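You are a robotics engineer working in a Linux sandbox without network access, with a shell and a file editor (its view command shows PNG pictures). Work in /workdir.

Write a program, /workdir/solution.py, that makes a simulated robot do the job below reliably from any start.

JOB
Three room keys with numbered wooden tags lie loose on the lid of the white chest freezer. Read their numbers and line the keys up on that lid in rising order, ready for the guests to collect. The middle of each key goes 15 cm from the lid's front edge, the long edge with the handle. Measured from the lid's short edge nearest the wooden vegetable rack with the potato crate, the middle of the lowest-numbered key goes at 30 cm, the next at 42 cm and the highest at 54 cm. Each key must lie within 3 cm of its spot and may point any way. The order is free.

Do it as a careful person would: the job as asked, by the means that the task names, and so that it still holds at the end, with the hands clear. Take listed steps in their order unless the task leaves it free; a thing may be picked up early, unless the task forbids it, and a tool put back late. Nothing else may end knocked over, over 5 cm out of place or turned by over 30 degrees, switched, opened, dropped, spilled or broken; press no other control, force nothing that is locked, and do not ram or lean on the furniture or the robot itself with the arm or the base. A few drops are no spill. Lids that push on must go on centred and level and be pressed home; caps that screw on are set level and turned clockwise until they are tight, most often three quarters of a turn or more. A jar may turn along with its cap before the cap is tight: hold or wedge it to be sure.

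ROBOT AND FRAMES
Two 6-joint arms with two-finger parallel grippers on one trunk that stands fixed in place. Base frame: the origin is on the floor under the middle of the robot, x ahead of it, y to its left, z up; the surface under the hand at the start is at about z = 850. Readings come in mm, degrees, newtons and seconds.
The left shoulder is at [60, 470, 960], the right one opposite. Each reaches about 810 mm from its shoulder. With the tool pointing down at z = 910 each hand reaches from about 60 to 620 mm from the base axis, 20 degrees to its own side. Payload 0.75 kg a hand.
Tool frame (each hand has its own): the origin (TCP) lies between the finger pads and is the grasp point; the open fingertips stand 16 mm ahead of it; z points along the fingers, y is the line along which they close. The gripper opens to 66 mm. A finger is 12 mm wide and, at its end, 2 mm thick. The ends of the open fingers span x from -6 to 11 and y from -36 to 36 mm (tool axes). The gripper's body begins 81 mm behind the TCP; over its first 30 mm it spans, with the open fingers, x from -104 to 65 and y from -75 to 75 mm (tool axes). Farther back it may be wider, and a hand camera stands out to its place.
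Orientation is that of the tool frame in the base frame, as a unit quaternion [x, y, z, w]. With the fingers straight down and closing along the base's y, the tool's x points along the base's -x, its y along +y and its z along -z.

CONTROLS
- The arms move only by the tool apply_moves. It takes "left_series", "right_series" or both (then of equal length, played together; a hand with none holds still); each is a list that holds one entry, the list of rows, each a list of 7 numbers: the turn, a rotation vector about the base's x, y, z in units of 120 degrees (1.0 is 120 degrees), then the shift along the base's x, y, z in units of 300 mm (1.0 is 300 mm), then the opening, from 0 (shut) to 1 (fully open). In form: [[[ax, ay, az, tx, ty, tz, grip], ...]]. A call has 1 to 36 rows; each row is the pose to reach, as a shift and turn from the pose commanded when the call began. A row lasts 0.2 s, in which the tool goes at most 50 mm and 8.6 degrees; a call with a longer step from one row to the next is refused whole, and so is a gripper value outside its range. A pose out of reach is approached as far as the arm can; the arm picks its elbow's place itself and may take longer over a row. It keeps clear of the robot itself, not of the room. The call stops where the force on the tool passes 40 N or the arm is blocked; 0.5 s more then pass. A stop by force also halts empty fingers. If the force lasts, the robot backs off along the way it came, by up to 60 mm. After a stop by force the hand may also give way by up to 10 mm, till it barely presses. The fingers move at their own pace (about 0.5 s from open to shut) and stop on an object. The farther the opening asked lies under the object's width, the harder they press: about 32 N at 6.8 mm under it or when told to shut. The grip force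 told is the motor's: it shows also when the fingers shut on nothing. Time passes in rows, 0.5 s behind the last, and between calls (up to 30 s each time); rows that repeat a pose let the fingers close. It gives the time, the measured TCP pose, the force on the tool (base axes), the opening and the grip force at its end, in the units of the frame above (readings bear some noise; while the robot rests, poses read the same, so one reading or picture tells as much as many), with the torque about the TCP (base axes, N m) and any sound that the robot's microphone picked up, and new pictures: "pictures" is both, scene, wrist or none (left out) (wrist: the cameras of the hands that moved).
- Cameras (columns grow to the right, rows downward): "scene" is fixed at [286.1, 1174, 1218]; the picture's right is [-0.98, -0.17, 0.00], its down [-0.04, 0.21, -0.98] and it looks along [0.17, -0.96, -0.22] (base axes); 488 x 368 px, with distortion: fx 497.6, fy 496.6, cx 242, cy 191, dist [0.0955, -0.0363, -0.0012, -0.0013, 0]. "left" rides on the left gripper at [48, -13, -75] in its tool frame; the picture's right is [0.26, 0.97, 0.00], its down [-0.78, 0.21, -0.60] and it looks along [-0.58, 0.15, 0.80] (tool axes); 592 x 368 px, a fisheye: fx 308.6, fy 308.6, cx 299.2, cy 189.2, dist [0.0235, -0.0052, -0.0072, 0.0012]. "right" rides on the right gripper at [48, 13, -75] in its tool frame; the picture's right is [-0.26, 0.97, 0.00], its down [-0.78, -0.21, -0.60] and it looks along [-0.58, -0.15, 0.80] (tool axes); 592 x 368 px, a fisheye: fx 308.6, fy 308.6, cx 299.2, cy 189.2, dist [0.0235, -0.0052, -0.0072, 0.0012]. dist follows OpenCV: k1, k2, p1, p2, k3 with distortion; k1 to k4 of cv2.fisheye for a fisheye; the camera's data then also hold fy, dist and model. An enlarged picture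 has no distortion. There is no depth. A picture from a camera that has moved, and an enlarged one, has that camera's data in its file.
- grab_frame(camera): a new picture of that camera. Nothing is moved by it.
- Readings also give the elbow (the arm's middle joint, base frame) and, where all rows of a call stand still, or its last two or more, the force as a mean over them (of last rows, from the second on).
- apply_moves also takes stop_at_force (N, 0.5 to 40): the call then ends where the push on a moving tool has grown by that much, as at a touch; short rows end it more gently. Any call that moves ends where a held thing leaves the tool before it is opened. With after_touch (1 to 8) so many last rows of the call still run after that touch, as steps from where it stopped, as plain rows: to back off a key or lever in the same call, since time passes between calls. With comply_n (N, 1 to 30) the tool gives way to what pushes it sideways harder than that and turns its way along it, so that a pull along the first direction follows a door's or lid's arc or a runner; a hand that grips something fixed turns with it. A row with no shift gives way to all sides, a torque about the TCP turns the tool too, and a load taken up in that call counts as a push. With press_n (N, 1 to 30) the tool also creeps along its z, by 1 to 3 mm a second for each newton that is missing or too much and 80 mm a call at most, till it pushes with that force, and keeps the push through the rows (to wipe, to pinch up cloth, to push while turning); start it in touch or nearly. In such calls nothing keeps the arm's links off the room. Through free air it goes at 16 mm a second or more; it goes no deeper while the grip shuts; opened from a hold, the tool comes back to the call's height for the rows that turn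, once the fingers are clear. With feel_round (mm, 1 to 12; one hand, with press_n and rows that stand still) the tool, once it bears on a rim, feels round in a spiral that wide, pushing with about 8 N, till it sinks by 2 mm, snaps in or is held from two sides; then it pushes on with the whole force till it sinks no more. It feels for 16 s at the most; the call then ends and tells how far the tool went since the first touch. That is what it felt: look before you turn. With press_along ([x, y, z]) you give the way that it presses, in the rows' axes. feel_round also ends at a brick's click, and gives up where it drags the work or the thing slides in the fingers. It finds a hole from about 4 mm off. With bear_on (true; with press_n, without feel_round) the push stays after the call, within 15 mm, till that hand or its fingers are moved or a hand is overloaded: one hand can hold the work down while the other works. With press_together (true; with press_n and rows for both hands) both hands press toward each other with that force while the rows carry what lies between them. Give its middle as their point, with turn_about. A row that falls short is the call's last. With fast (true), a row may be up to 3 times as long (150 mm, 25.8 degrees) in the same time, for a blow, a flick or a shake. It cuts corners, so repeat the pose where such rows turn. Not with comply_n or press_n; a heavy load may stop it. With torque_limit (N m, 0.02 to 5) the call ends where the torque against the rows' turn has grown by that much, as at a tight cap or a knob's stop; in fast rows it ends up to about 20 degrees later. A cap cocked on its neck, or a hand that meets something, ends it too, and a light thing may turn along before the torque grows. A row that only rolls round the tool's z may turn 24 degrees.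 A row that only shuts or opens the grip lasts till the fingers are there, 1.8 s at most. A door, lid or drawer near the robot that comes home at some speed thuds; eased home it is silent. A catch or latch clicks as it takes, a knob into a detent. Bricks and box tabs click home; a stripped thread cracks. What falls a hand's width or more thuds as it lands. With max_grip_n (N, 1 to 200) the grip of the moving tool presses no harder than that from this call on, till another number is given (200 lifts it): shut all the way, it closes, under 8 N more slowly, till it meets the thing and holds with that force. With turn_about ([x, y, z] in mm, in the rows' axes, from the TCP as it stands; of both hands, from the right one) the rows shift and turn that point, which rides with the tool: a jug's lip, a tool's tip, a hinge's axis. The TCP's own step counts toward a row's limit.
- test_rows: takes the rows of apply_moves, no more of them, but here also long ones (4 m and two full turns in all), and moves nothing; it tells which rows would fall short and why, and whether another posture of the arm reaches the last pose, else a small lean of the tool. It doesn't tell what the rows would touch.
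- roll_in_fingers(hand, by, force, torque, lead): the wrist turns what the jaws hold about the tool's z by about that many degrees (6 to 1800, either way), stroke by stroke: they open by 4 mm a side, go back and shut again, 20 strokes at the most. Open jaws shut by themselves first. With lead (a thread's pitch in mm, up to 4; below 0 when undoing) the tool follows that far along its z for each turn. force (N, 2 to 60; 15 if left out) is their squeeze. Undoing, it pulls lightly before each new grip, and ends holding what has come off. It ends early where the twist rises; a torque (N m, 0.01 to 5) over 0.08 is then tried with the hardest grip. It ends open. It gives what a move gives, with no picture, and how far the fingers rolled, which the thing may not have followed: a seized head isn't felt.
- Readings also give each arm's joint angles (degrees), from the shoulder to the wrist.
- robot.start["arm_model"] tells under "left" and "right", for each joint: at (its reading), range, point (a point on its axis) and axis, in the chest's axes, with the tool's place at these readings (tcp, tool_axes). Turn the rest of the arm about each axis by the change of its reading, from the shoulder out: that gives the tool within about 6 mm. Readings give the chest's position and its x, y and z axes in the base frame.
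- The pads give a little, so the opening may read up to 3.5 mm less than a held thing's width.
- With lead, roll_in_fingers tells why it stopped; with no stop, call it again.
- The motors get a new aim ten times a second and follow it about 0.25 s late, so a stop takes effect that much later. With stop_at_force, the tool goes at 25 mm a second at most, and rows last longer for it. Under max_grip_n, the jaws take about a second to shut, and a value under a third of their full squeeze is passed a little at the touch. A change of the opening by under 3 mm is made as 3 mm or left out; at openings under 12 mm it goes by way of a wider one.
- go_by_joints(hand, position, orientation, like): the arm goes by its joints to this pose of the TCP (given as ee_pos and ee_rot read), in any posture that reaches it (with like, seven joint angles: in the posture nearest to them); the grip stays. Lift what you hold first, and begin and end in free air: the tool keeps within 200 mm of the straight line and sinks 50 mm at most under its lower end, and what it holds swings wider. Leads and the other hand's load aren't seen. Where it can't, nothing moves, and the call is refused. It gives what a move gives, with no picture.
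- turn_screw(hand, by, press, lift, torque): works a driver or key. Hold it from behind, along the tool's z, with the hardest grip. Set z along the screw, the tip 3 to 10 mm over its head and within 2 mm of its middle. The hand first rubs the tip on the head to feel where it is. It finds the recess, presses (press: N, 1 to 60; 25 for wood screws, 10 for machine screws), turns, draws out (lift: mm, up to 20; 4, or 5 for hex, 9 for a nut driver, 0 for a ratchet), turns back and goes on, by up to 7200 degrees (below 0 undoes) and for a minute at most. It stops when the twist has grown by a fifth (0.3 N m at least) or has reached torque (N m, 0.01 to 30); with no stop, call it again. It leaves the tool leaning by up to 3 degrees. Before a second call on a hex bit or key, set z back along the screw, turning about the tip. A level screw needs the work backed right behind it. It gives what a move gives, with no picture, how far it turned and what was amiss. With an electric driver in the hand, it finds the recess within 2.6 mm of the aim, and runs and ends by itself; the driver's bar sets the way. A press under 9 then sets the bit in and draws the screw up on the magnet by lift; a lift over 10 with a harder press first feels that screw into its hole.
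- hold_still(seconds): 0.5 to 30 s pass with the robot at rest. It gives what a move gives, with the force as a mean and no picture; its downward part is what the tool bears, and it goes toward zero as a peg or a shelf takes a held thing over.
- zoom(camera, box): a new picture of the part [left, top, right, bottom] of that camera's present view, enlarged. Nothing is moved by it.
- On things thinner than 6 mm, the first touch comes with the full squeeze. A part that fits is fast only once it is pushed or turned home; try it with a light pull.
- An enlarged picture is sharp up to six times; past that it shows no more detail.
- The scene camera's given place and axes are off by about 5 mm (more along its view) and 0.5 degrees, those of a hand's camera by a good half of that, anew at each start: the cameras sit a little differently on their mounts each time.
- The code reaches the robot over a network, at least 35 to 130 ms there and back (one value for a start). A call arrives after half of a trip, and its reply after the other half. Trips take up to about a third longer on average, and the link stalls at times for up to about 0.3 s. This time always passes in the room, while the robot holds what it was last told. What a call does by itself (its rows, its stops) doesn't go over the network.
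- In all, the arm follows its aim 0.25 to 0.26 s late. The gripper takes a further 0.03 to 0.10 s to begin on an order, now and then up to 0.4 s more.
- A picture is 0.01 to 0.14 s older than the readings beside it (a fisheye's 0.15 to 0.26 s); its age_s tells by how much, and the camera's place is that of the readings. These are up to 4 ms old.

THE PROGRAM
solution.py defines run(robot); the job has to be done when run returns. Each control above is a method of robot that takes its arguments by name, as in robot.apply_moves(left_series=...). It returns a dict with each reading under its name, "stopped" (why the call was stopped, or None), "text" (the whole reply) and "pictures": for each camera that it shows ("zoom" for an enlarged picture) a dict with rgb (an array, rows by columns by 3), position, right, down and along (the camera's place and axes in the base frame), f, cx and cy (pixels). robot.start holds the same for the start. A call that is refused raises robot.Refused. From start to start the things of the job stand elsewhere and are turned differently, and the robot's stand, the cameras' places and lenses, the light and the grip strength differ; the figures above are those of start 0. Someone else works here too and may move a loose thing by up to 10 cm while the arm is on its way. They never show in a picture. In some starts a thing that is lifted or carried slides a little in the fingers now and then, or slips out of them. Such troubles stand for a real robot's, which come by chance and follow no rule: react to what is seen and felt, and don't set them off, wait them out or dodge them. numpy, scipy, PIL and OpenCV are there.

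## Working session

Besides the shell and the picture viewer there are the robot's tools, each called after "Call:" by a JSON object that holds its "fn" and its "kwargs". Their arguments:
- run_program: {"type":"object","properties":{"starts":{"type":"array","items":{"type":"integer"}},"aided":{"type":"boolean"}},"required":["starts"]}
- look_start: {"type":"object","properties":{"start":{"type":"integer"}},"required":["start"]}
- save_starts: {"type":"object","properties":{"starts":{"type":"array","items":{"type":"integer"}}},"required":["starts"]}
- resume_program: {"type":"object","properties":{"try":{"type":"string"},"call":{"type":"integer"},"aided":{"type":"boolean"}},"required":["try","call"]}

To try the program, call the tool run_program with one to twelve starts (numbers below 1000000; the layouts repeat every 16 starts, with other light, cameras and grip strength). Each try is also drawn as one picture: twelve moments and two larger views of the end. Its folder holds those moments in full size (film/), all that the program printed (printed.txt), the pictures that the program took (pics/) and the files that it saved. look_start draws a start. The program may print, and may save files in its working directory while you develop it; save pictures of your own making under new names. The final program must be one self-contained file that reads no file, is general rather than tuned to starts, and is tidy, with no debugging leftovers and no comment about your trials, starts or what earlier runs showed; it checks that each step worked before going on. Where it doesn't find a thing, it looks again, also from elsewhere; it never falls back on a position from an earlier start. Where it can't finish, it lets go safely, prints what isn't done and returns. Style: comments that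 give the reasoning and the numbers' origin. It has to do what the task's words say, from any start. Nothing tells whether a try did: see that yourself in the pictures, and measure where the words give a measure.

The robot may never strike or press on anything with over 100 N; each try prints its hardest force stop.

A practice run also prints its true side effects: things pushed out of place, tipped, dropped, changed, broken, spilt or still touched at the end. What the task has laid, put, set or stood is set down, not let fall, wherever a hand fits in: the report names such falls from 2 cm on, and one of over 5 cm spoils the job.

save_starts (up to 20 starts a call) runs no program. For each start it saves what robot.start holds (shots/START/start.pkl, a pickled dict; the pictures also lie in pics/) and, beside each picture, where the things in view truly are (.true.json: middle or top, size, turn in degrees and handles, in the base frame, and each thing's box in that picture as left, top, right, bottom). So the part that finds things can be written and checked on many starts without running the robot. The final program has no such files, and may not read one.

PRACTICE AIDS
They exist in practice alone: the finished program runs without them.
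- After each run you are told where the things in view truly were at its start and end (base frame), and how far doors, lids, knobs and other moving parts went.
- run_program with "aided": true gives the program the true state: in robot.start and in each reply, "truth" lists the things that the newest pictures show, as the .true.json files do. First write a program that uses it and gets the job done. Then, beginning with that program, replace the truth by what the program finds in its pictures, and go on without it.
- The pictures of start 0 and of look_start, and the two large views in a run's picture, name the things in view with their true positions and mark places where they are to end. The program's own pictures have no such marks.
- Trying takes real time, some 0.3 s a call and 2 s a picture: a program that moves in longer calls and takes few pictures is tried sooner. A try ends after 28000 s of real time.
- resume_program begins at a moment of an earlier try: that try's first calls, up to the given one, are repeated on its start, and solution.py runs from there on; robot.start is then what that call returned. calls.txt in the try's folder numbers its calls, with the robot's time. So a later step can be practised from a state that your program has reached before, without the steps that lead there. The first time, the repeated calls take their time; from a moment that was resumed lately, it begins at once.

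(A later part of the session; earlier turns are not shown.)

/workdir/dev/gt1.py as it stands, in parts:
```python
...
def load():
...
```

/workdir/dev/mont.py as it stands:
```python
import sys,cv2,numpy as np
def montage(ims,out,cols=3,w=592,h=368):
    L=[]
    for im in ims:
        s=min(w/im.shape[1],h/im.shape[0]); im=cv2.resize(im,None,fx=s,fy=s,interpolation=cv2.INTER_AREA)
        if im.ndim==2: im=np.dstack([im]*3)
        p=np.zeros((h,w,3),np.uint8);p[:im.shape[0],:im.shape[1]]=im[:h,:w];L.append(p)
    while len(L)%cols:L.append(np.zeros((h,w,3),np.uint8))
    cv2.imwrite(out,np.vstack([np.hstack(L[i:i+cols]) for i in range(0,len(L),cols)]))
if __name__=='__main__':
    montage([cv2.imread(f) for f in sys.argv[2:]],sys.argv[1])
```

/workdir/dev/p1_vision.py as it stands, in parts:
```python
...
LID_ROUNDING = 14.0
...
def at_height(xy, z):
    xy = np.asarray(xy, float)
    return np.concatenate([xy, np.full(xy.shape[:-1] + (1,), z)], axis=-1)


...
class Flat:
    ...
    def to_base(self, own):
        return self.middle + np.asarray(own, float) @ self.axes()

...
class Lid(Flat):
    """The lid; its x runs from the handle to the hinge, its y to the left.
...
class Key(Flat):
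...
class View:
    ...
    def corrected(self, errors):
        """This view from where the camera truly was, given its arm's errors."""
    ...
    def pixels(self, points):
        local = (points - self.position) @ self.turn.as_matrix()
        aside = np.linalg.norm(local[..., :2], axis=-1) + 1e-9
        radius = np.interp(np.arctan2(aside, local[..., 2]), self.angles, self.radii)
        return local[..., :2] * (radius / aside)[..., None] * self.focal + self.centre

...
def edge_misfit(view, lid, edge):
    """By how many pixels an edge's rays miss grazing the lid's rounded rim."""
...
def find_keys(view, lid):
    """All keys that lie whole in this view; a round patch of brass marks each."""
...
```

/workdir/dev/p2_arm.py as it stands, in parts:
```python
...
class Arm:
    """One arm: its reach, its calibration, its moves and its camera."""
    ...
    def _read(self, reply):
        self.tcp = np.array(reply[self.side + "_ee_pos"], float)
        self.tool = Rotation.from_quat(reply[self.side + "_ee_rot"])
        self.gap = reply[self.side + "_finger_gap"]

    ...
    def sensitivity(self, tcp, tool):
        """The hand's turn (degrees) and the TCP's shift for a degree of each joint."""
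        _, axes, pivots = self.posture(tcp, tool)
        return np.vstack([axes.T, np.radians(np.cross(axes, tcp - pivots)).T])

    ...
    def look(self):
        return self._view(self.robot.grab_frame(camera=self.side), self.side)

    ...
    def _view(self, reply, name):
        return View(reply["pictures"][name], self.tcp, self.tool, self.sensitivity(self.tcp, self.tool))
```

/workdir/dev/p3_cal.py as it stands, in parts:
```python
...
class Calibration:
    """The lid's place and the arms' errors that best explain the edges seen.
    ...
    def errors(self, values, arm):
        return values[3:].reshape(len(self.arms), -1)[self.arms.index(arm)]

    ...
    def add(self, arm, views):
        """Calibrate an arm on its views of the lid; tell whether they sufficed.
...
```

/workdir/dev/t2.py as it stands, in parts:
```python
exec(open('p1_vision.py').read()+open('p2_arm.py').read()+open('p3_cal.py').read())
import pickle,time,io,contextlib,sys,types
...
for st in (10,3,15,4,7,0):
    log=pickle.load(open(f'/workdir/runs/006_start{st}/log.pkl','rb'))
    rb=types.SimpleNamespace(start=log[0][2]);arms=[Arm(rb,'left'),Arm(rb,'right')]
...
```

View /workdir/start0/pics/000_scene.png

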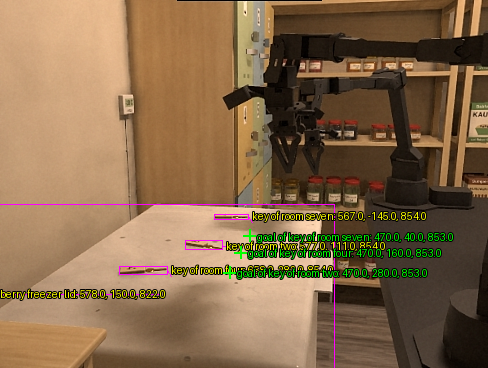

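View /workdir/dev/m.png

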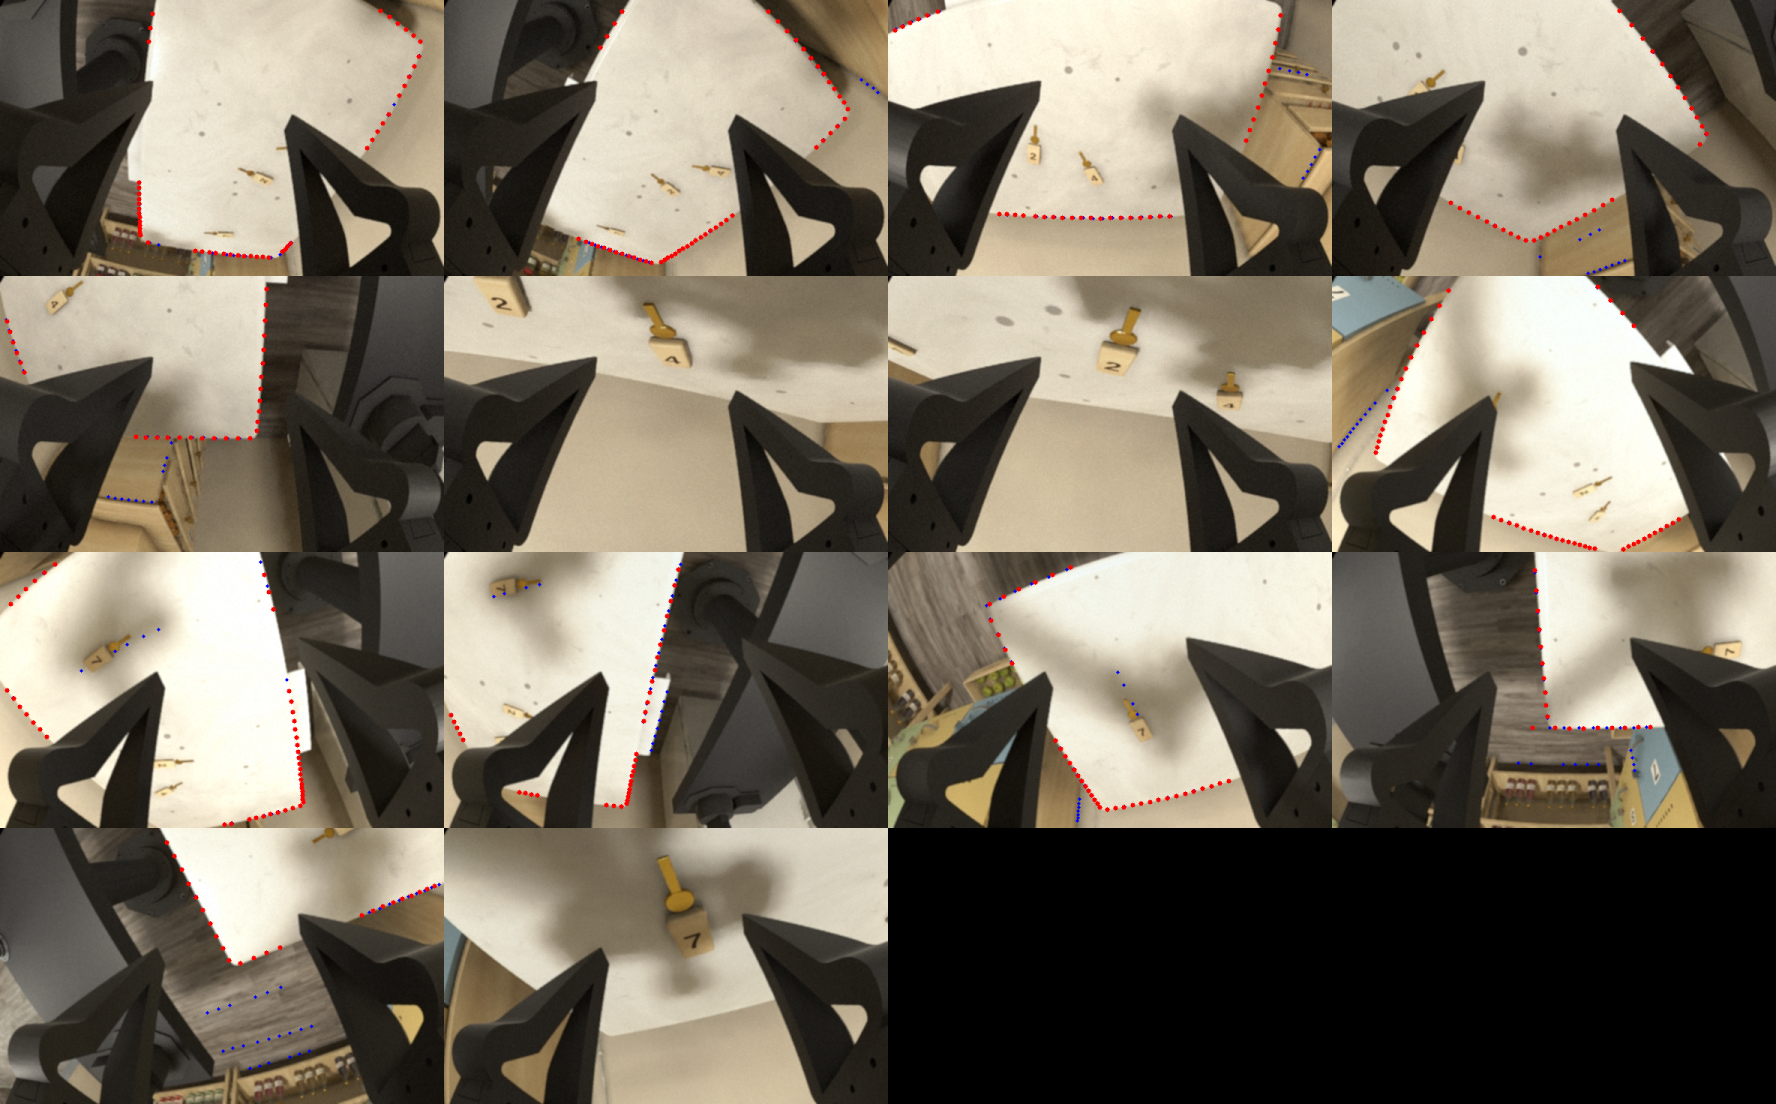

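```bash
cd /workdir/dev && python t2.py; cat gt1.py
```

```text
== 10 [[578.0, 150.0, 822.0]]
  cal left [3, 3, 2, 3, 3] 1.6 Lid(middle=array([569.6, 145.8]), yaw=-0.47773672119238003) [-2.2  0.1  0.3  5.7  0.6  2.5 -0.3 -0.   0.   0.4 -0.7  0.6]
  cal right [4, 4, 3, 2, 2, 2] 1.6 Lid(middle=array([574.6, 155.4]), yaw=0.33485273768465335) [-0.8 -0.   0.1  1.6  0.   0.   0.1 -0.1  0.   0.4 -1.2 -0.9]
True True 3.9
l [ 485.  399. 1152.] F0.0 B0.2 R-1.2 | two [-1.  8.] -1 r-5 0.89 | seven [ 0. 10.] -4 r-3 0.86
l [ 441.  402. 1153.] F0.7 B0.1 L-0.5 | four [0. 9.] -1 r-7 0.94 | two [-1.  7.] -1 r-6 0.88 | seven [ 0. 10.] -3 r-3 0.85 | seven [ 127. -196.] -171 r5 0.78
l [ 432.  250. 1102.] B0.2 L0.1 | four [ 2. 10.] -1 r-7 0.96 | two [0. 8.] -0 r-8 0.96 | seven [ 109. -180.] -25 r16 0.64
l [ 443.  200. 1072.] F0.3 B0.2 L-0.5 | seven [2. 7.] -2 r-6 0.93
l [ 422.  248. 1122.] F0.3 B0.0 L0.1
l [613. 190. 902.] four [-6. 10.] 0 r-0 0.90
l [452.  89. 904.] 
r [ 442. -199. 1074.] F-0.0 B0.7 R0.3 L-0.7 | seven [1. 1.] 1 r-3 0.93 | four [-0.  2.] 2 r-2 0.91
r [ 443. -198. 1075.] F1.0 B0.0 R-0.9 L-0.3 | two [-1.  8.] 2 r-8 0.92 | four [-0.  2.] 2 r-3 0.92
r [ 402. -200. 1116.] F0.2 B0.3 L-0.6 | seven [1. 1.] 1 r-5 0.94
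r [ 422. -149. 1064.] B-0.2 R0.2 | two [0. 5.] 2 r-7 0.92 | seven [-2. -0.] -0 r-2 0.93
r [ 402.  -98. 1043.] F-1.4 R-0.2 | seven [-0.  1.] 0 r-2 0.89
r [ 443. -199. 1128.] F0.3 R-0.3
r [572. -74. 905.] seven [-3. -3.] -1 r-0 0.91
== 3 [[578.0, 200.0, 822.0]]
  cal left [2, 3, 2, 3, 2] 1.1 Lid(middle=array([577.4, 187.9]), yaw=-0.40087998719796303) [ 1.3 -0.1  0.  -3.3  1.  -4.  -0.1  0.1 -0.   0.7 -0.  -0.8]
  cal right [3, 3, 3, 2, 2, 2] 1.6 Lid(middle=array([579.5, 199.7]), yaw=0.039599458631706295) [-0.9  0.4 -0.4 -0.2  1.2  0.1  0.2 -0.3 -0.   0.4  0.1 -0.9]
True True 3.8
l [532. 378. 904.] four [-3. 10.] 0 r-0 0.91
l [535. 107. 902.] two [ 4. 13.] 0 r-3 0.90
r [422. -23. 908.] seven [ 2. -8.] -1 r-3 0.93
== 15 [[628.0, 100.0, 822.0]]
  cal left [4, 4, 3, 3, 3] 1.7 Lid(middle=array([628.4,  95.1]), yaw=0.3112605137158988) [-0.4 -0.5  0.3  1.  -0.8  0.  -0.1 -0.1 -0.   3.4 -0.2 -0.8]
  cal right [4, 4, 3, 3, 2, 2] 2.4 Lid(middle=array([627.4, 101. ]), yaw=0.14698825976566582) [-2.6  0.4 -0.9  3.8  2.2  0.4  0.   0.2  0.1  3.4 -1.9 -2.2]
True True 4.3
l [ 483.  399. 1152.] F0.7 B0.5 R-0.3 L-0.8 | two [3. 2.] -1 r-5 0.91 | seven [4. 1.] -5 r-3 0.87
l [ 441.  402. 1154.] F0.5 B0.1 R-0.8 L-0.2 | four [3. 4.] -2 r-7 0.94 | two [3. 2.] -1 r-6 0.92
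l [ 431.  251. 1102.] F-1.2 B0.0 L0.3 | two [4. 4.] 0 r-6 0.95 | four [4. 7.] -1 r-7 0.95
l [ 442.  200. 1071.] F-0.0 B0.1 L0.2
l [ 421.  249. 1122.] F0.1 B0.1 L-0.6 | four [4. 6.] 0 r-6 0.96
l [642. 211. 902.] four [1. 9.] -0 r1 0.89
l [590. 116. 902.] two [3. 9.] 1 r0 0.88 | four [-1.  7.] 1 r1 0.89
r [ 442. -200. 1075.] F0.4 B0.8 R-0.2 L-0.6 | two [ 5. -1.] 3 r-5 0.88 | four [ 4. -2.] 2 r-2 0.90
r [ 443. -200. 1074.] F-0.3 B-0.0 R-0.2 L-0.2 | seven [ 2. -5.] -0 r-4 0.95 | two [5. 1.] 3 r-6 0.85 | four [ 4. -2.] 3 r-3 0.90
r [ 402. -202. 1113.] F0.4 B0.1 L-0.6 | seven [ 3. -1.] 0 r-6 0.94
r [ 422. -151. 1063.] F0.6 B-0.1 R0.1 | seven [ 1. -4.] 0 r-3 0.93
r [ 403. -100. 1043.] F-0.9 R-0.3
r [ 442. -198. 1125.] F0.8 R-0.0
r [ 583. -177.  905.] seven [  3. -12.] -1 r-1 0.92
== 4 [[578.0, 150.0, 822.0]]
  cal left [3, 4, 2, 3, 3] 1.1 Lid(middle=array([577.2, 142.8]), yaw=-0.5129206143117683) [-0.5 -0.1  0.8  1.3 -1.3 -0.8  0.1 -0.3 -0.  -0.6  0.7  1.4]
  cal right [4, 4, 3, 2, 2, 2] 1.7 Lid(middle=array([581.3, 154.6]), yaw=0.13460768481855848) [-1.5  0.4 -0.6  1.8  0.6  2.   0.2 -0.1  0.   3.5  0.3 -1.7]
True True 3.8
l [622. 172. 902.] four [-1. 16.] -1 r-4 0.88
l [520. 157. 905.] two [ 5. 14.] 0 r-0 0.90 | four [ 5. 15.] -0 r-1 0.91
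r [ 612. -120.  905.] seven [  3. -13.] -1 r-2 0.87
== 7 [[578.0, 150.0, 822.0]]
  cal left [3, 4, 2, 3, 3] 0.7 Lid(middle=array([583.4, 142.1]), yaw=-0.39061006916681085) [-0.5 -0.1  0.2  1.2 -2.5  1.9  0.2  0.  -0.  -1.2  1.4  1.3]
  cal right [4, 4, 3, 2, 2, 2] 1.6 Lid(middle=array([584.2, 150.6]), yaw=-0.449774128695297) [-2.3  0.3 -1.1  3.5  1.4  4.1  0.  -0.2  0.1  3.1 -3.1 -3.2]
True True 4.0
l [574. 161. 901.] four [ 4. 11.] 0 r-1 0.87
l [425. 178. 906.] two [10. 12.] -0 r-2 0.87 | four [ 5. 11.] -1 r-0 0.90
r [ 582. -129.  907.] seven [  8. -11.] -2 r-1 0.90
== 0 [[578.0, 150.0, 822.0]]
  cal left [3, 3, 2, 3, 3] 1.2 Lid(middle=array([579.5, 142.9]), yaw=0.1887175003993773) [ 1.7 -0.3  0.4 -4.3 -1.   0.5 -0.  -0.3 -0.  -0.9  2.2  0.5]
  cal right [4, 4, 3, 2, 2, 2] 2.0 Lid(middle=array([579.1, 151.1]), yaw=-0.14626164461986738) [-3.   0.1 -0.2  5.   1.1 -3.2  0.3 -0.1  0.   0.2 -1.7 -1.4]
True True 3.7
l [624. 271. 904.] four [ 0. 10.] 1 r-1 0.91
l [548. 120. 903.] two [ 5. 11.] 1 r-1 0.91
r [ 542. -148.  907.] 
from cam import *
import json,glob,os
from scipy.optimize import least_squares
from scipy import ndimage as ni
from scipy.spatial import cKDTree
def feats(c,dx,dy):
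    x0,y0=250+dx,-380+dy
    im=c.ortho(x0,x0+720,y0,y0+1060).astype(np.float32)+2
    g=np.log(im.mean(2));yl=np.log((im[...,0]+im[...,1])/2/im[...,2])
    ok=ni.binary_erosion(ni.binary_opening(im.mean(2)<55,iterations=5)==0,iterations=9)
    d=ni.gaussian_filter(g,8)-ni.gaussian_filter(g,3)
    yb=yl-cv2.medianBlur(np.clip(yl*80+80,0,255).astype(np.uint8),61)/80+1
    near=ni.maximum_filter(ni.gaussian_filter(yb,3),21)>0.15
    pk=(d==ni.maximum_filter(d,15))&(d>0.06)&ok&~near
    S=[]
    for i,j in np.argwhere(pk):
        w=np.clip(d[i-6:i+7,j-6:j+7]-0.5*d[i,j],0,None)
        if w.shape==(13,13): a,b=ni.center_of_mass(w);S.append([x0+i+a-6,y0+j+b-6,850])
    b=ni.gaussian_filter((yb>0.75).astype(np.float32),5)
    B=[]
    for i,j in np.argwhere((b==ni.maximum_filter(b,41))&(b>0.65)&ok):
        w=np.clip(b[i-6:i+7,j-6:j+7]-0.85*b[i,j],0,None)
        if w.shape==(13,13): a,e=ni.center_of_mass(w);B.append([x0+i+a-6,y0+j+e-6,850])
    return (c.proj(S) if S else np.zeros((0,2))),(c.proj(B) if B else np.zeros((0,2)))
def load():
    V=[]
    def keys(th): return [(t['centre'][0],t['centre'][1],t['yaw']-90,t['name'].split()[-1]) for t in th.values() if t['name'].startswith('key')]
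    for s in sorted(int(x) for x in os.listdir('/workdir/shots')):
        d=pickle.load(open(f'/workdir/shots/{s}/start.pkl','rb'));th={}
        for c in ('scene','left','right'):
            for t in json.load(open(f'/workdir/shots/{s}/pics/000_{c}.true.json'))['things']: th[t['name']]=t
        l=th['berry freezer lid']['centre']
        for c in ('scene','left','right'):
            V.append(dict(start=s,side=c,o=d,cam=Cam(d['pictures'][c]),keys=keys(th),off=np.array([l[0]-578,l[1]-150,0]),tag='start'))
    for r in (0,16,32):
        for t,s,p,q,o in pickle.load(open(f'/workdir/runs/005_start{r}/log.pkl','rb')):
            if s in o.get('pictures',{}): V.append(dict(start=r,side=s,o=o,cam=Cam(o['pictures'][s]),keys=V[0]['keys'],off=np.zeros(3),tag=t))
    return V
if __name__=='__main__':
    V=[v for v in load() if v['side']!='scene']
    M=np.array([[270+v,u-330,850.] for u,v in [(207,68),(442,121),(565,175),(640,192),(402,292),(411,405),(410,521),(795,398)]])
    for v in V: v['S'],v['B']=feats(v['cam'],*v['off'][:2])
    def bows(v,b): return np.array([[x-b*np.cos(np.radians(a)),y-b*np.sin(np.radians(a)),854] for x,y,a,_ in v['keys']])
    G=np.array([[a,b,0,0,0,0] for a in np.arange(-7,7.1,.7) for b in np.arange(-7,7.1,.7)])
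    bo=12
    def match(v,x,th):
        c=v['cam'].moved(x);m=[];cost=0
        for k,(W,U) in enumerate(((M+v['off'],v['S']),(bows(v,bo),v['B']))):
            if len(U):
                D=np.linalg.norm(c.proj(W)[:,None]-U[None],axis=2)
                for i in range(len(W)):
                    j=D[i].argmin();cost+=min(D[i,j],th)
                    if D[i,j]<th and D[:,j].argmin()==i:m.append((k,i,U[j]))
        return m,cost
    def res(v,x,M,bo):
        W=[(M[i]+v['off'] if k==0 else bows(v,bo)[i]) for k,i,u in v['m']]
        return np.r_[(v['cam'].moved(x).proj(W)-[u for k,i,u in v['m']]).ravel()*2,x[:3]/10,x[3:]/30]
    for it in range(3):
        for v in V:
            th0=10 if v['cam'].pos[2]>1050 else 22
            x=min(G,key=lambda x:match(v,x,th0)[1])
            for th in (th0,8,4):
                v['m']=match(v,x,th)[0]
                if len(v['m'])>=2:x=least_squares(lambda x:res(v,x,M,bo),x,loss='soft_l1').x
            v['x']=x
        U=[v for v in V if len(v['m'])>=5]
        n=len(M)
        def f(p):
            MM=np.c_[p[:2*n].reshape(-1,2),np.full(n,850)]
            return np.concatenate([res(v,p[2*n+1+6*i:2*n+7+6*i],MM,p[2*n]) for i,v in enumerate(U)])
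        p0=np.r_[M[:,:2].ravel(),bo,np.concatenate([v['x'] for v in U])]
        sp=np.zeros((len(f(p0)),len(p0)),bool);sp[:,:2*n+1]=1;k=0
        for i,v in enumerate(U): l=2*len(v['m'])+6;sp[k:k+l,2*n+1+6*i:2*n+7+6*i]=1;k+=l
        r=least_squares(f,p0,jac_sparsity=sp,loss='soft_l1',x_scale='jac',max_nfev=40);p=r.x
        M=np.c_[p[:2*n].reshape(-1,2),np.full(n,850)];bo=p[2*n]
        for i,v in enumerate(U): v['x']=p[2*n+1+6*i:2*n+7+6*i]
        print(it,len(U),bo,np.sqrt(np.mean(r.fun**2)),M[:,:2].round(1).tolist())
        if it<2:
            new=[]
            for v in U:
                c=v['cam'].moved(v['x'])
                for u in v['S']:
                    w=least_squares(lambda w:c.proj([*w,850])-u,[580,150]).x-v['off'][:2]
                    if np.linalg.norm(M[:,:2]-w,axis=1).min()>15 and 340<w[0]<820 and -260<w[1]<560:new.append(w)
            new=np.array(new)
            while len(new):
                nb=cKDTree(new).query_ball_point(new,5);i=max(range(len(new)),key=lambda i:len(nb[i]))
                if len(nb[i])<6:break
                w=new[nb[i]].mean(0);M=np.r_[M,[[*w,850]]];new=new[np.linalg.norm(new-w,axis=1)>15]
    np.save('spots.npy',M)
    pickle.dump([(v['start'],v['side'],v['tag'],v['x'],len(v['m'])) for v in V],open('gt.pkl','wb'))
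    np.set_printoptions(suppress=True,linewidth=200)
    for v in sorted(V,key=lambda v:(v['tag']!='start',v['side'],v['start']%16,v['start'])):
        if len(v['m'])>=4 and (v['tag']=='start' and v['start']<20 or v['tag']!='start' and v['start']==0):
            o=v['o'];s=v['side'];x=v['x'];Rt=Rot.from_quat(o[s+'_ee_rot']);t=np.array(o[s+'_ee_pos'])
            dt=x[3:]+np.cross(np.radians(x[:3]),t-v['cam'].pos)
            j=o[s+'_joint angles'];az=Rot.from_euler('z',j[0]*(1 if s=='left' else -1),degrees=True)
            print(v['start'],s[0],v['tag'],len(v['m']),t.round(0),np.round(j[4:]),'rot(radial)',az.apply(x[:3]).round(1),'tcp',az.apply(dt).round(0),'wrist',az.apply(dt-np.cross(np.radians(x[:3]),Rt.apply([0,0,200]))).round(0))
```

```bash
cd /workdir/dev && cat > t3.py <<'EOF'
exec(open('p1_vision.py').read()+open('p2_arm.py').read()+open('p3_cal.py').read())
import pickle,time,io,contextlib,sys,types
np.set_printoptions(suppress=True,linewidth=200,legacy='1.25',precision=1)
D=[]
for st in (10,3,15,4,7,0):
    log=pickle.load(open(f'/workdir/runs/006_start{st}/log.pkl','rb'))
    rb=types.SimpleNamespace(start=log[0][2]);arms=[Arm(rb,'left'),Arm(rb,'right')]
    V={a.side:[] for a in arms}
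    for n,kw,o in log:
        for a in arms:
            if a.side+'_ee_pos' in o:a._read(o)
            if n=='grab_frame' and kw['camera']==a.side:
                v=a._view(o,a.side);v.truth=o['truth'];v.ja=o.get(a.side+'_joint angles');V[a.side].append(v)
    c=[t['centre'] for t in log[0][2]['truth'] if 'lid' in t['name']][0]
    cal=Calibration(arms,np.array([560.,100]))
    with contextlib.redirect_stdout(io.StringIO()):
        cal.add(arms[0],V['left'][:5]),cal.add(arms[1],V['right'][:6])
    lid=cal.lid(cal.values)
    for a in arms:
        obs=[]
        for v in V[a.side]:
            w=v.corrected(a.errors)
            E=[e for _,vv,E in cal.evidence if vv is v for e in E]
            K=[]
            for k in find_keys(w,lid):
                T=min((t for t in v.truth if t['name'].startswith('key')),key=lambda t:np.hypot(*(k.middle-t['centre'][:2])))
                if np.hypot(*(k.middle-T['centre'][:2]))<30:
                    tk=Key(np.array(T['centre'][:2]),T['yaw']-90)
                    own=np.array([[-25,0],[25,0]])
                    K.append((at_height(tk.to_base(own),854),w.pixels(at_height(k.to_base(own),854+k.rise))))
            v.light=v.yellow=v.clear=None
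            obs.append((v,E,K))
        D.append((st,a.side,np.array([c[0]+2,c[1]]),a.errors.copy(),obs))
    del log
def res(d,e,detail=False):
    st,side,c,_,obs=d;lid=Lid(c,0.);P=[e/np.array(Calibration.ARM_DOUBT)];out=[]
    for v,E,K in obs:
        w=v.corrected(e)
        a=[edge_misfit(w,lid,x) for x in E];b=[(w.pixels(p)-u).ravel() for p,u in K]
        P+=[x/np.sqrt(len(x))*2 for x in a]+[x*(1 if v.tcp[2]>1000 else .3) for x in b]
        out.append(f"{v.tcp.round(0)} dtcp {(v.sensitivity@e[:6])[3:]} "+' '.join('FBRL'[[(-1,0),(1,0),(0,-1),(0,1)].index(tuple(x.outward))]+'%.1f'%r.mean() for x,r in zip(E,a))+' '+' '.join(str(x.reshape(2,2).mean(0)) for x in b))
    return out if detail else np.concatenate(P)
def f(p):
    global LID_SIZE,LID_ROUNDING
    LID_SIZE=p[:2];LID_ROUNDING=p[2]
    return np.concatenate([res(d,p[3+12*i:15+12*i]) for i,d in enumerate(D)])
p0=np.r_[520,860,14,np.concatenate([d[3] for d in D])]
sp=np.zeros((len(f(p0)),len(p0)),bool);sp[:,:3]=1;k=0
for i,d in enumerate(D): l=len(res(d,d[3]));sp[k:k+l,3+12*i:15+12*i]=1;k+=l
r=least_squares(f,p0,jac_sparsity=sp,x_scale='jac',max_nfev=30,tr_options=dict(atol=1e-10,btol=1e-10));p=r.x
print(p[:3],np.sqrt(np.mean(r.fun**2)))
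for i,d in enumerate(D):
    e=p[3+12*i:15+12*i];print(d[0],d[1],e,'was',d[3])
    if d[0] in (4,7): print('\n'.join('    '+x for x in res(d,e,True)))
EOF
time python t3.py
```

```text
[523.  847.   10.3] 0.4216956152362846
10 left [-2.2  0.2  0.1  5.8  0.1  2.2 -0.3  0.1  0.  -2.6 -1.  -0.2] was [-1.2  0.2  0.2  5.7  0.7  2.7 -0.3 -0.   0.   0.5 -0.5  0.3]
10 right [-0.4 -0.5  0.6  1.3 -0.4  0.6  0.2  0.   0.  -1.  -1.   0.2] was [-0.8 -0.   0.1  1.6  0.   0.   0.1 -0.1  0.   0.4 -1.2 -0.9]
3 left [ 1.1 -0.1 -0.5 -2.8  1.4 -4.9 -0.1  0.3 -0.  -0.9  0.   0.2] was [ 2.4 -0.  -0.1 -3.2  1.3 -3.5 -0.1  0.2 -0.   1.1 -0.1 -1.5]
3 right [ 0.1 -0.  -0.4 -0.5  1.   1.   0.1 -0.   0.  -1.9 -0.4  0.7] was [-0.9  0.4 -0.4 -0.2  1.2  0.1  0.2 -0.3 -0.   0.4  0.1 -0.9]
15 left [-0.6 -1.   1.2  1.3 -1.4  0.4 -0.1 -0.1 -0.   3.1  0.4 -2.3] was [ 0.1 -0.6  0.4  1.1 -0.6  0.7 -0.1 -0.1 -0.   4.8  0.6 -1.4]
15 right [-1.5  0.4 -1.2  3.1  2.   1.4  0.2  0.1  0.   2.6 -0.2 -0.6] was [-2.6  0.4 -0.9  3.8  2.2  0.4  0.   0.2  0.1  3.4 -1.9 -2.2]
4 left [-0.8 -0.7  0.8  1.5 -1.1 -1.6  0.1 -0.2 -0.  -1.8 -0.1  4. ] was [ 0.7 -0.   0.7  1.3 -1.1 -0.3  0.1 -0.3 -0.  -0.1  1.2  1.1]
    [ 484.  398. 1154.] dtcp [ 0.6 -1.4  1. ] F0.1 B-0.6 R0.5 [-0.8 -0.4] [-0.7 -0.1] [-0.4 -0.1]
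    [ 443.  401. 1153.] dtcp [ 0.3 -0.5  0.4] F0.1 B-0.9 R0.5 L-0.1 [-0.2  0.2] [-0.  -0.2] [0.1 0.1]
    [ 432.  248. 1103.] dtcp [-0.  -0.9  0.8] B-0.5 L0.4 [-0.5 -0.2] [ 0.3 -0.2]
    [ 443.  199. 1072.] dtcp [-0.2 -1.4  1.2] F0.4 B-0.4 L0.4 [ 0.3 -0.3] [0.9 0. ]
    [ 422.  247. 1122.] dtcp [ 0.  -0.9  0.9] F-0.4 B-0.2 L-0.0 
    [622. 172. 902.] dtcp [-4.1 -9.1  4.6]  [3.1 1.6]
    [520. 157. 905.] dtcp [-0.8 -2.9  2.6]  [-1.1 -1.3] [-0.1 -1.7]
4 right [-0.5 -0.6  0.4  1.2  0.3  3.1  0.3 -0.1  0.   3.2  1.4 -0.3] was [-1.5  0.4 -0.6  1.8  0.6  2.   0.2 -0.1  0.   3.5  0.3 -1.7]
    [ 444. -200. 1074.] dtcp [-2.6 -1.4  2.7] F0.6 B-0.2 R-0.3 L0.1 [ 0.4 -0. ] [ 0.3 -0.2]
    [ 444. -200. 1073.] dtcp [-2.6 -1.4  2.8] F0.2 B0.1 R-1.1 L-0.3 [0.5 0.1] [ 0.6 -0.3]
    [ 402. -201. 1113.] dtcp [-2.8 -1.6  2.5] F0.0 B-0.2 L-0.1 [0.2 0.2]
    [ 422. -150. 1064.] dtcp [-2.3 -1.7  2.8] B0.1 R0.5 [ 0.3 -0. ] [0.3 0.1]
    [ 402. -100. 1043.] dtcp [-1.9 -2.   2.9] F-0.5 R-0.0 [-0.4 -0.4]
    [ 442. -198. 1128.] dtcp [-2.8 -1.5  2.9] F0.2 R-0.6 
    [ 612. -120.  905.] dtcp [ 0.7 -5.1  2.4]  [ 1.9 -0.3]
7 left [-1.2 -1.   0.8  1.6 -2.1  1.   0.1  0.2  0.  -0.1 -0.2  2.4] was [ 0.4 -0.   0.2  1.3 -2.3  2.7  0.1  0.  -0.  -0.5  2.4  0.7]
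    [ 483.  398. 1152.] dtcp [ 2.4 -4.3  3.8] F0.1 B-0.2 R0.8 [-1.4 -0.9] [-1.8 -0.7] [-0.8 -0.5]
    [ 442.  401. 1153.] dtcp [ 2.2 -3.3  2.9] F0.7 B-1.3 R0.4 L-0.8 [-0. -0.] [0.2 0.3]
    [ 433.  251. 1102.] dtcp [ 0.9 -4.6  3.7] B-1.0 L0.7 [0.2 0.3] [-0.9 -0.1]
    [ 442.  201. 1070.] dtcp [ 0.5 -5.4  4.3] F1.0 B0.2 L0.6 
    [ 421.  247. 1120.] dtcp [ 0.8 -4.5  3.6] F-1.5 B0.1 L-0.5 
    [574. 161. 901.] dtcp [ -2.1 -14.2   9.2]  [ 6.4 -2.3]
    [425. 178. 906.] dtcp [ 0.  -6.8  5.5]  [-3.6 -0.7] [-0.8 -0.4]
7 right [-1.2 -0.5  0.1  3.   0.7  4.6  0.1 -0.1  0.1  2.  -2.2 -3.9] was [-2.3  0.3 -1.1  3.5  1.4  4.1  0.  -0.2  0.1  3.1 -3.1 -3.2]
    [ 444. -199. 1075.] dtcp [-3.3 -1.4  4.2] F0.5 B-0.1 R0.1 L0.2 [0.4 0.2] [0.4 0.1]
    [ 443. -199. 1076.] dtcp [-3.2 -1.4  4.3] F0.2 B-0.0 R-1.1 L0.0 [ 0.7 -0.1] [0.7 0.8]
    [ 401. -201. 1112.] dtcp [-3.7 -1.5  3.9] F0.3 B0.1 L0.2 [-0.1  0.3]
    [ 422. -150. 1066.] dtcp [-2.9 -1.9  4.1] B0.0 R0.6 [0.2 0.3]
    [ 403.  -99. 1045.] dtcp [-2.2 -2.4  4.1] F-0.6 R-0.1 [0.1 0.1]
    [ 444. -196. 1126.] dtcp [-3.6 -1.6  4.7] F0.2 R-0.2 
    [ 582. -129.  907.] dtcp [ 1.9 -8.6  1.4]  [-1.5 -2.1]
0 left [ 1.3 -1.4  1.7 -3.9 -1.6  0.5 -0.  -0.1 -0.  -1.7  2.4  1.3] was [ 2.5 -0.3  0.5 -4.2 -0.8  1.5 -0.1 -0.3 -0.  -0.5  2.9 -0.4]
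0 right [-2.  -0.1 -0.3  4.5  1.  -2.6  0.3  0.   0.  -1.  -1.5 -0.2] was [-3.   0.1 -0.2  5.   1.1 -3.2  0.3 -0.1  0.   0.2 -1.7 -1.4]
real	0m49.150s
user	0m52.083s
sys	0m0.877s
```

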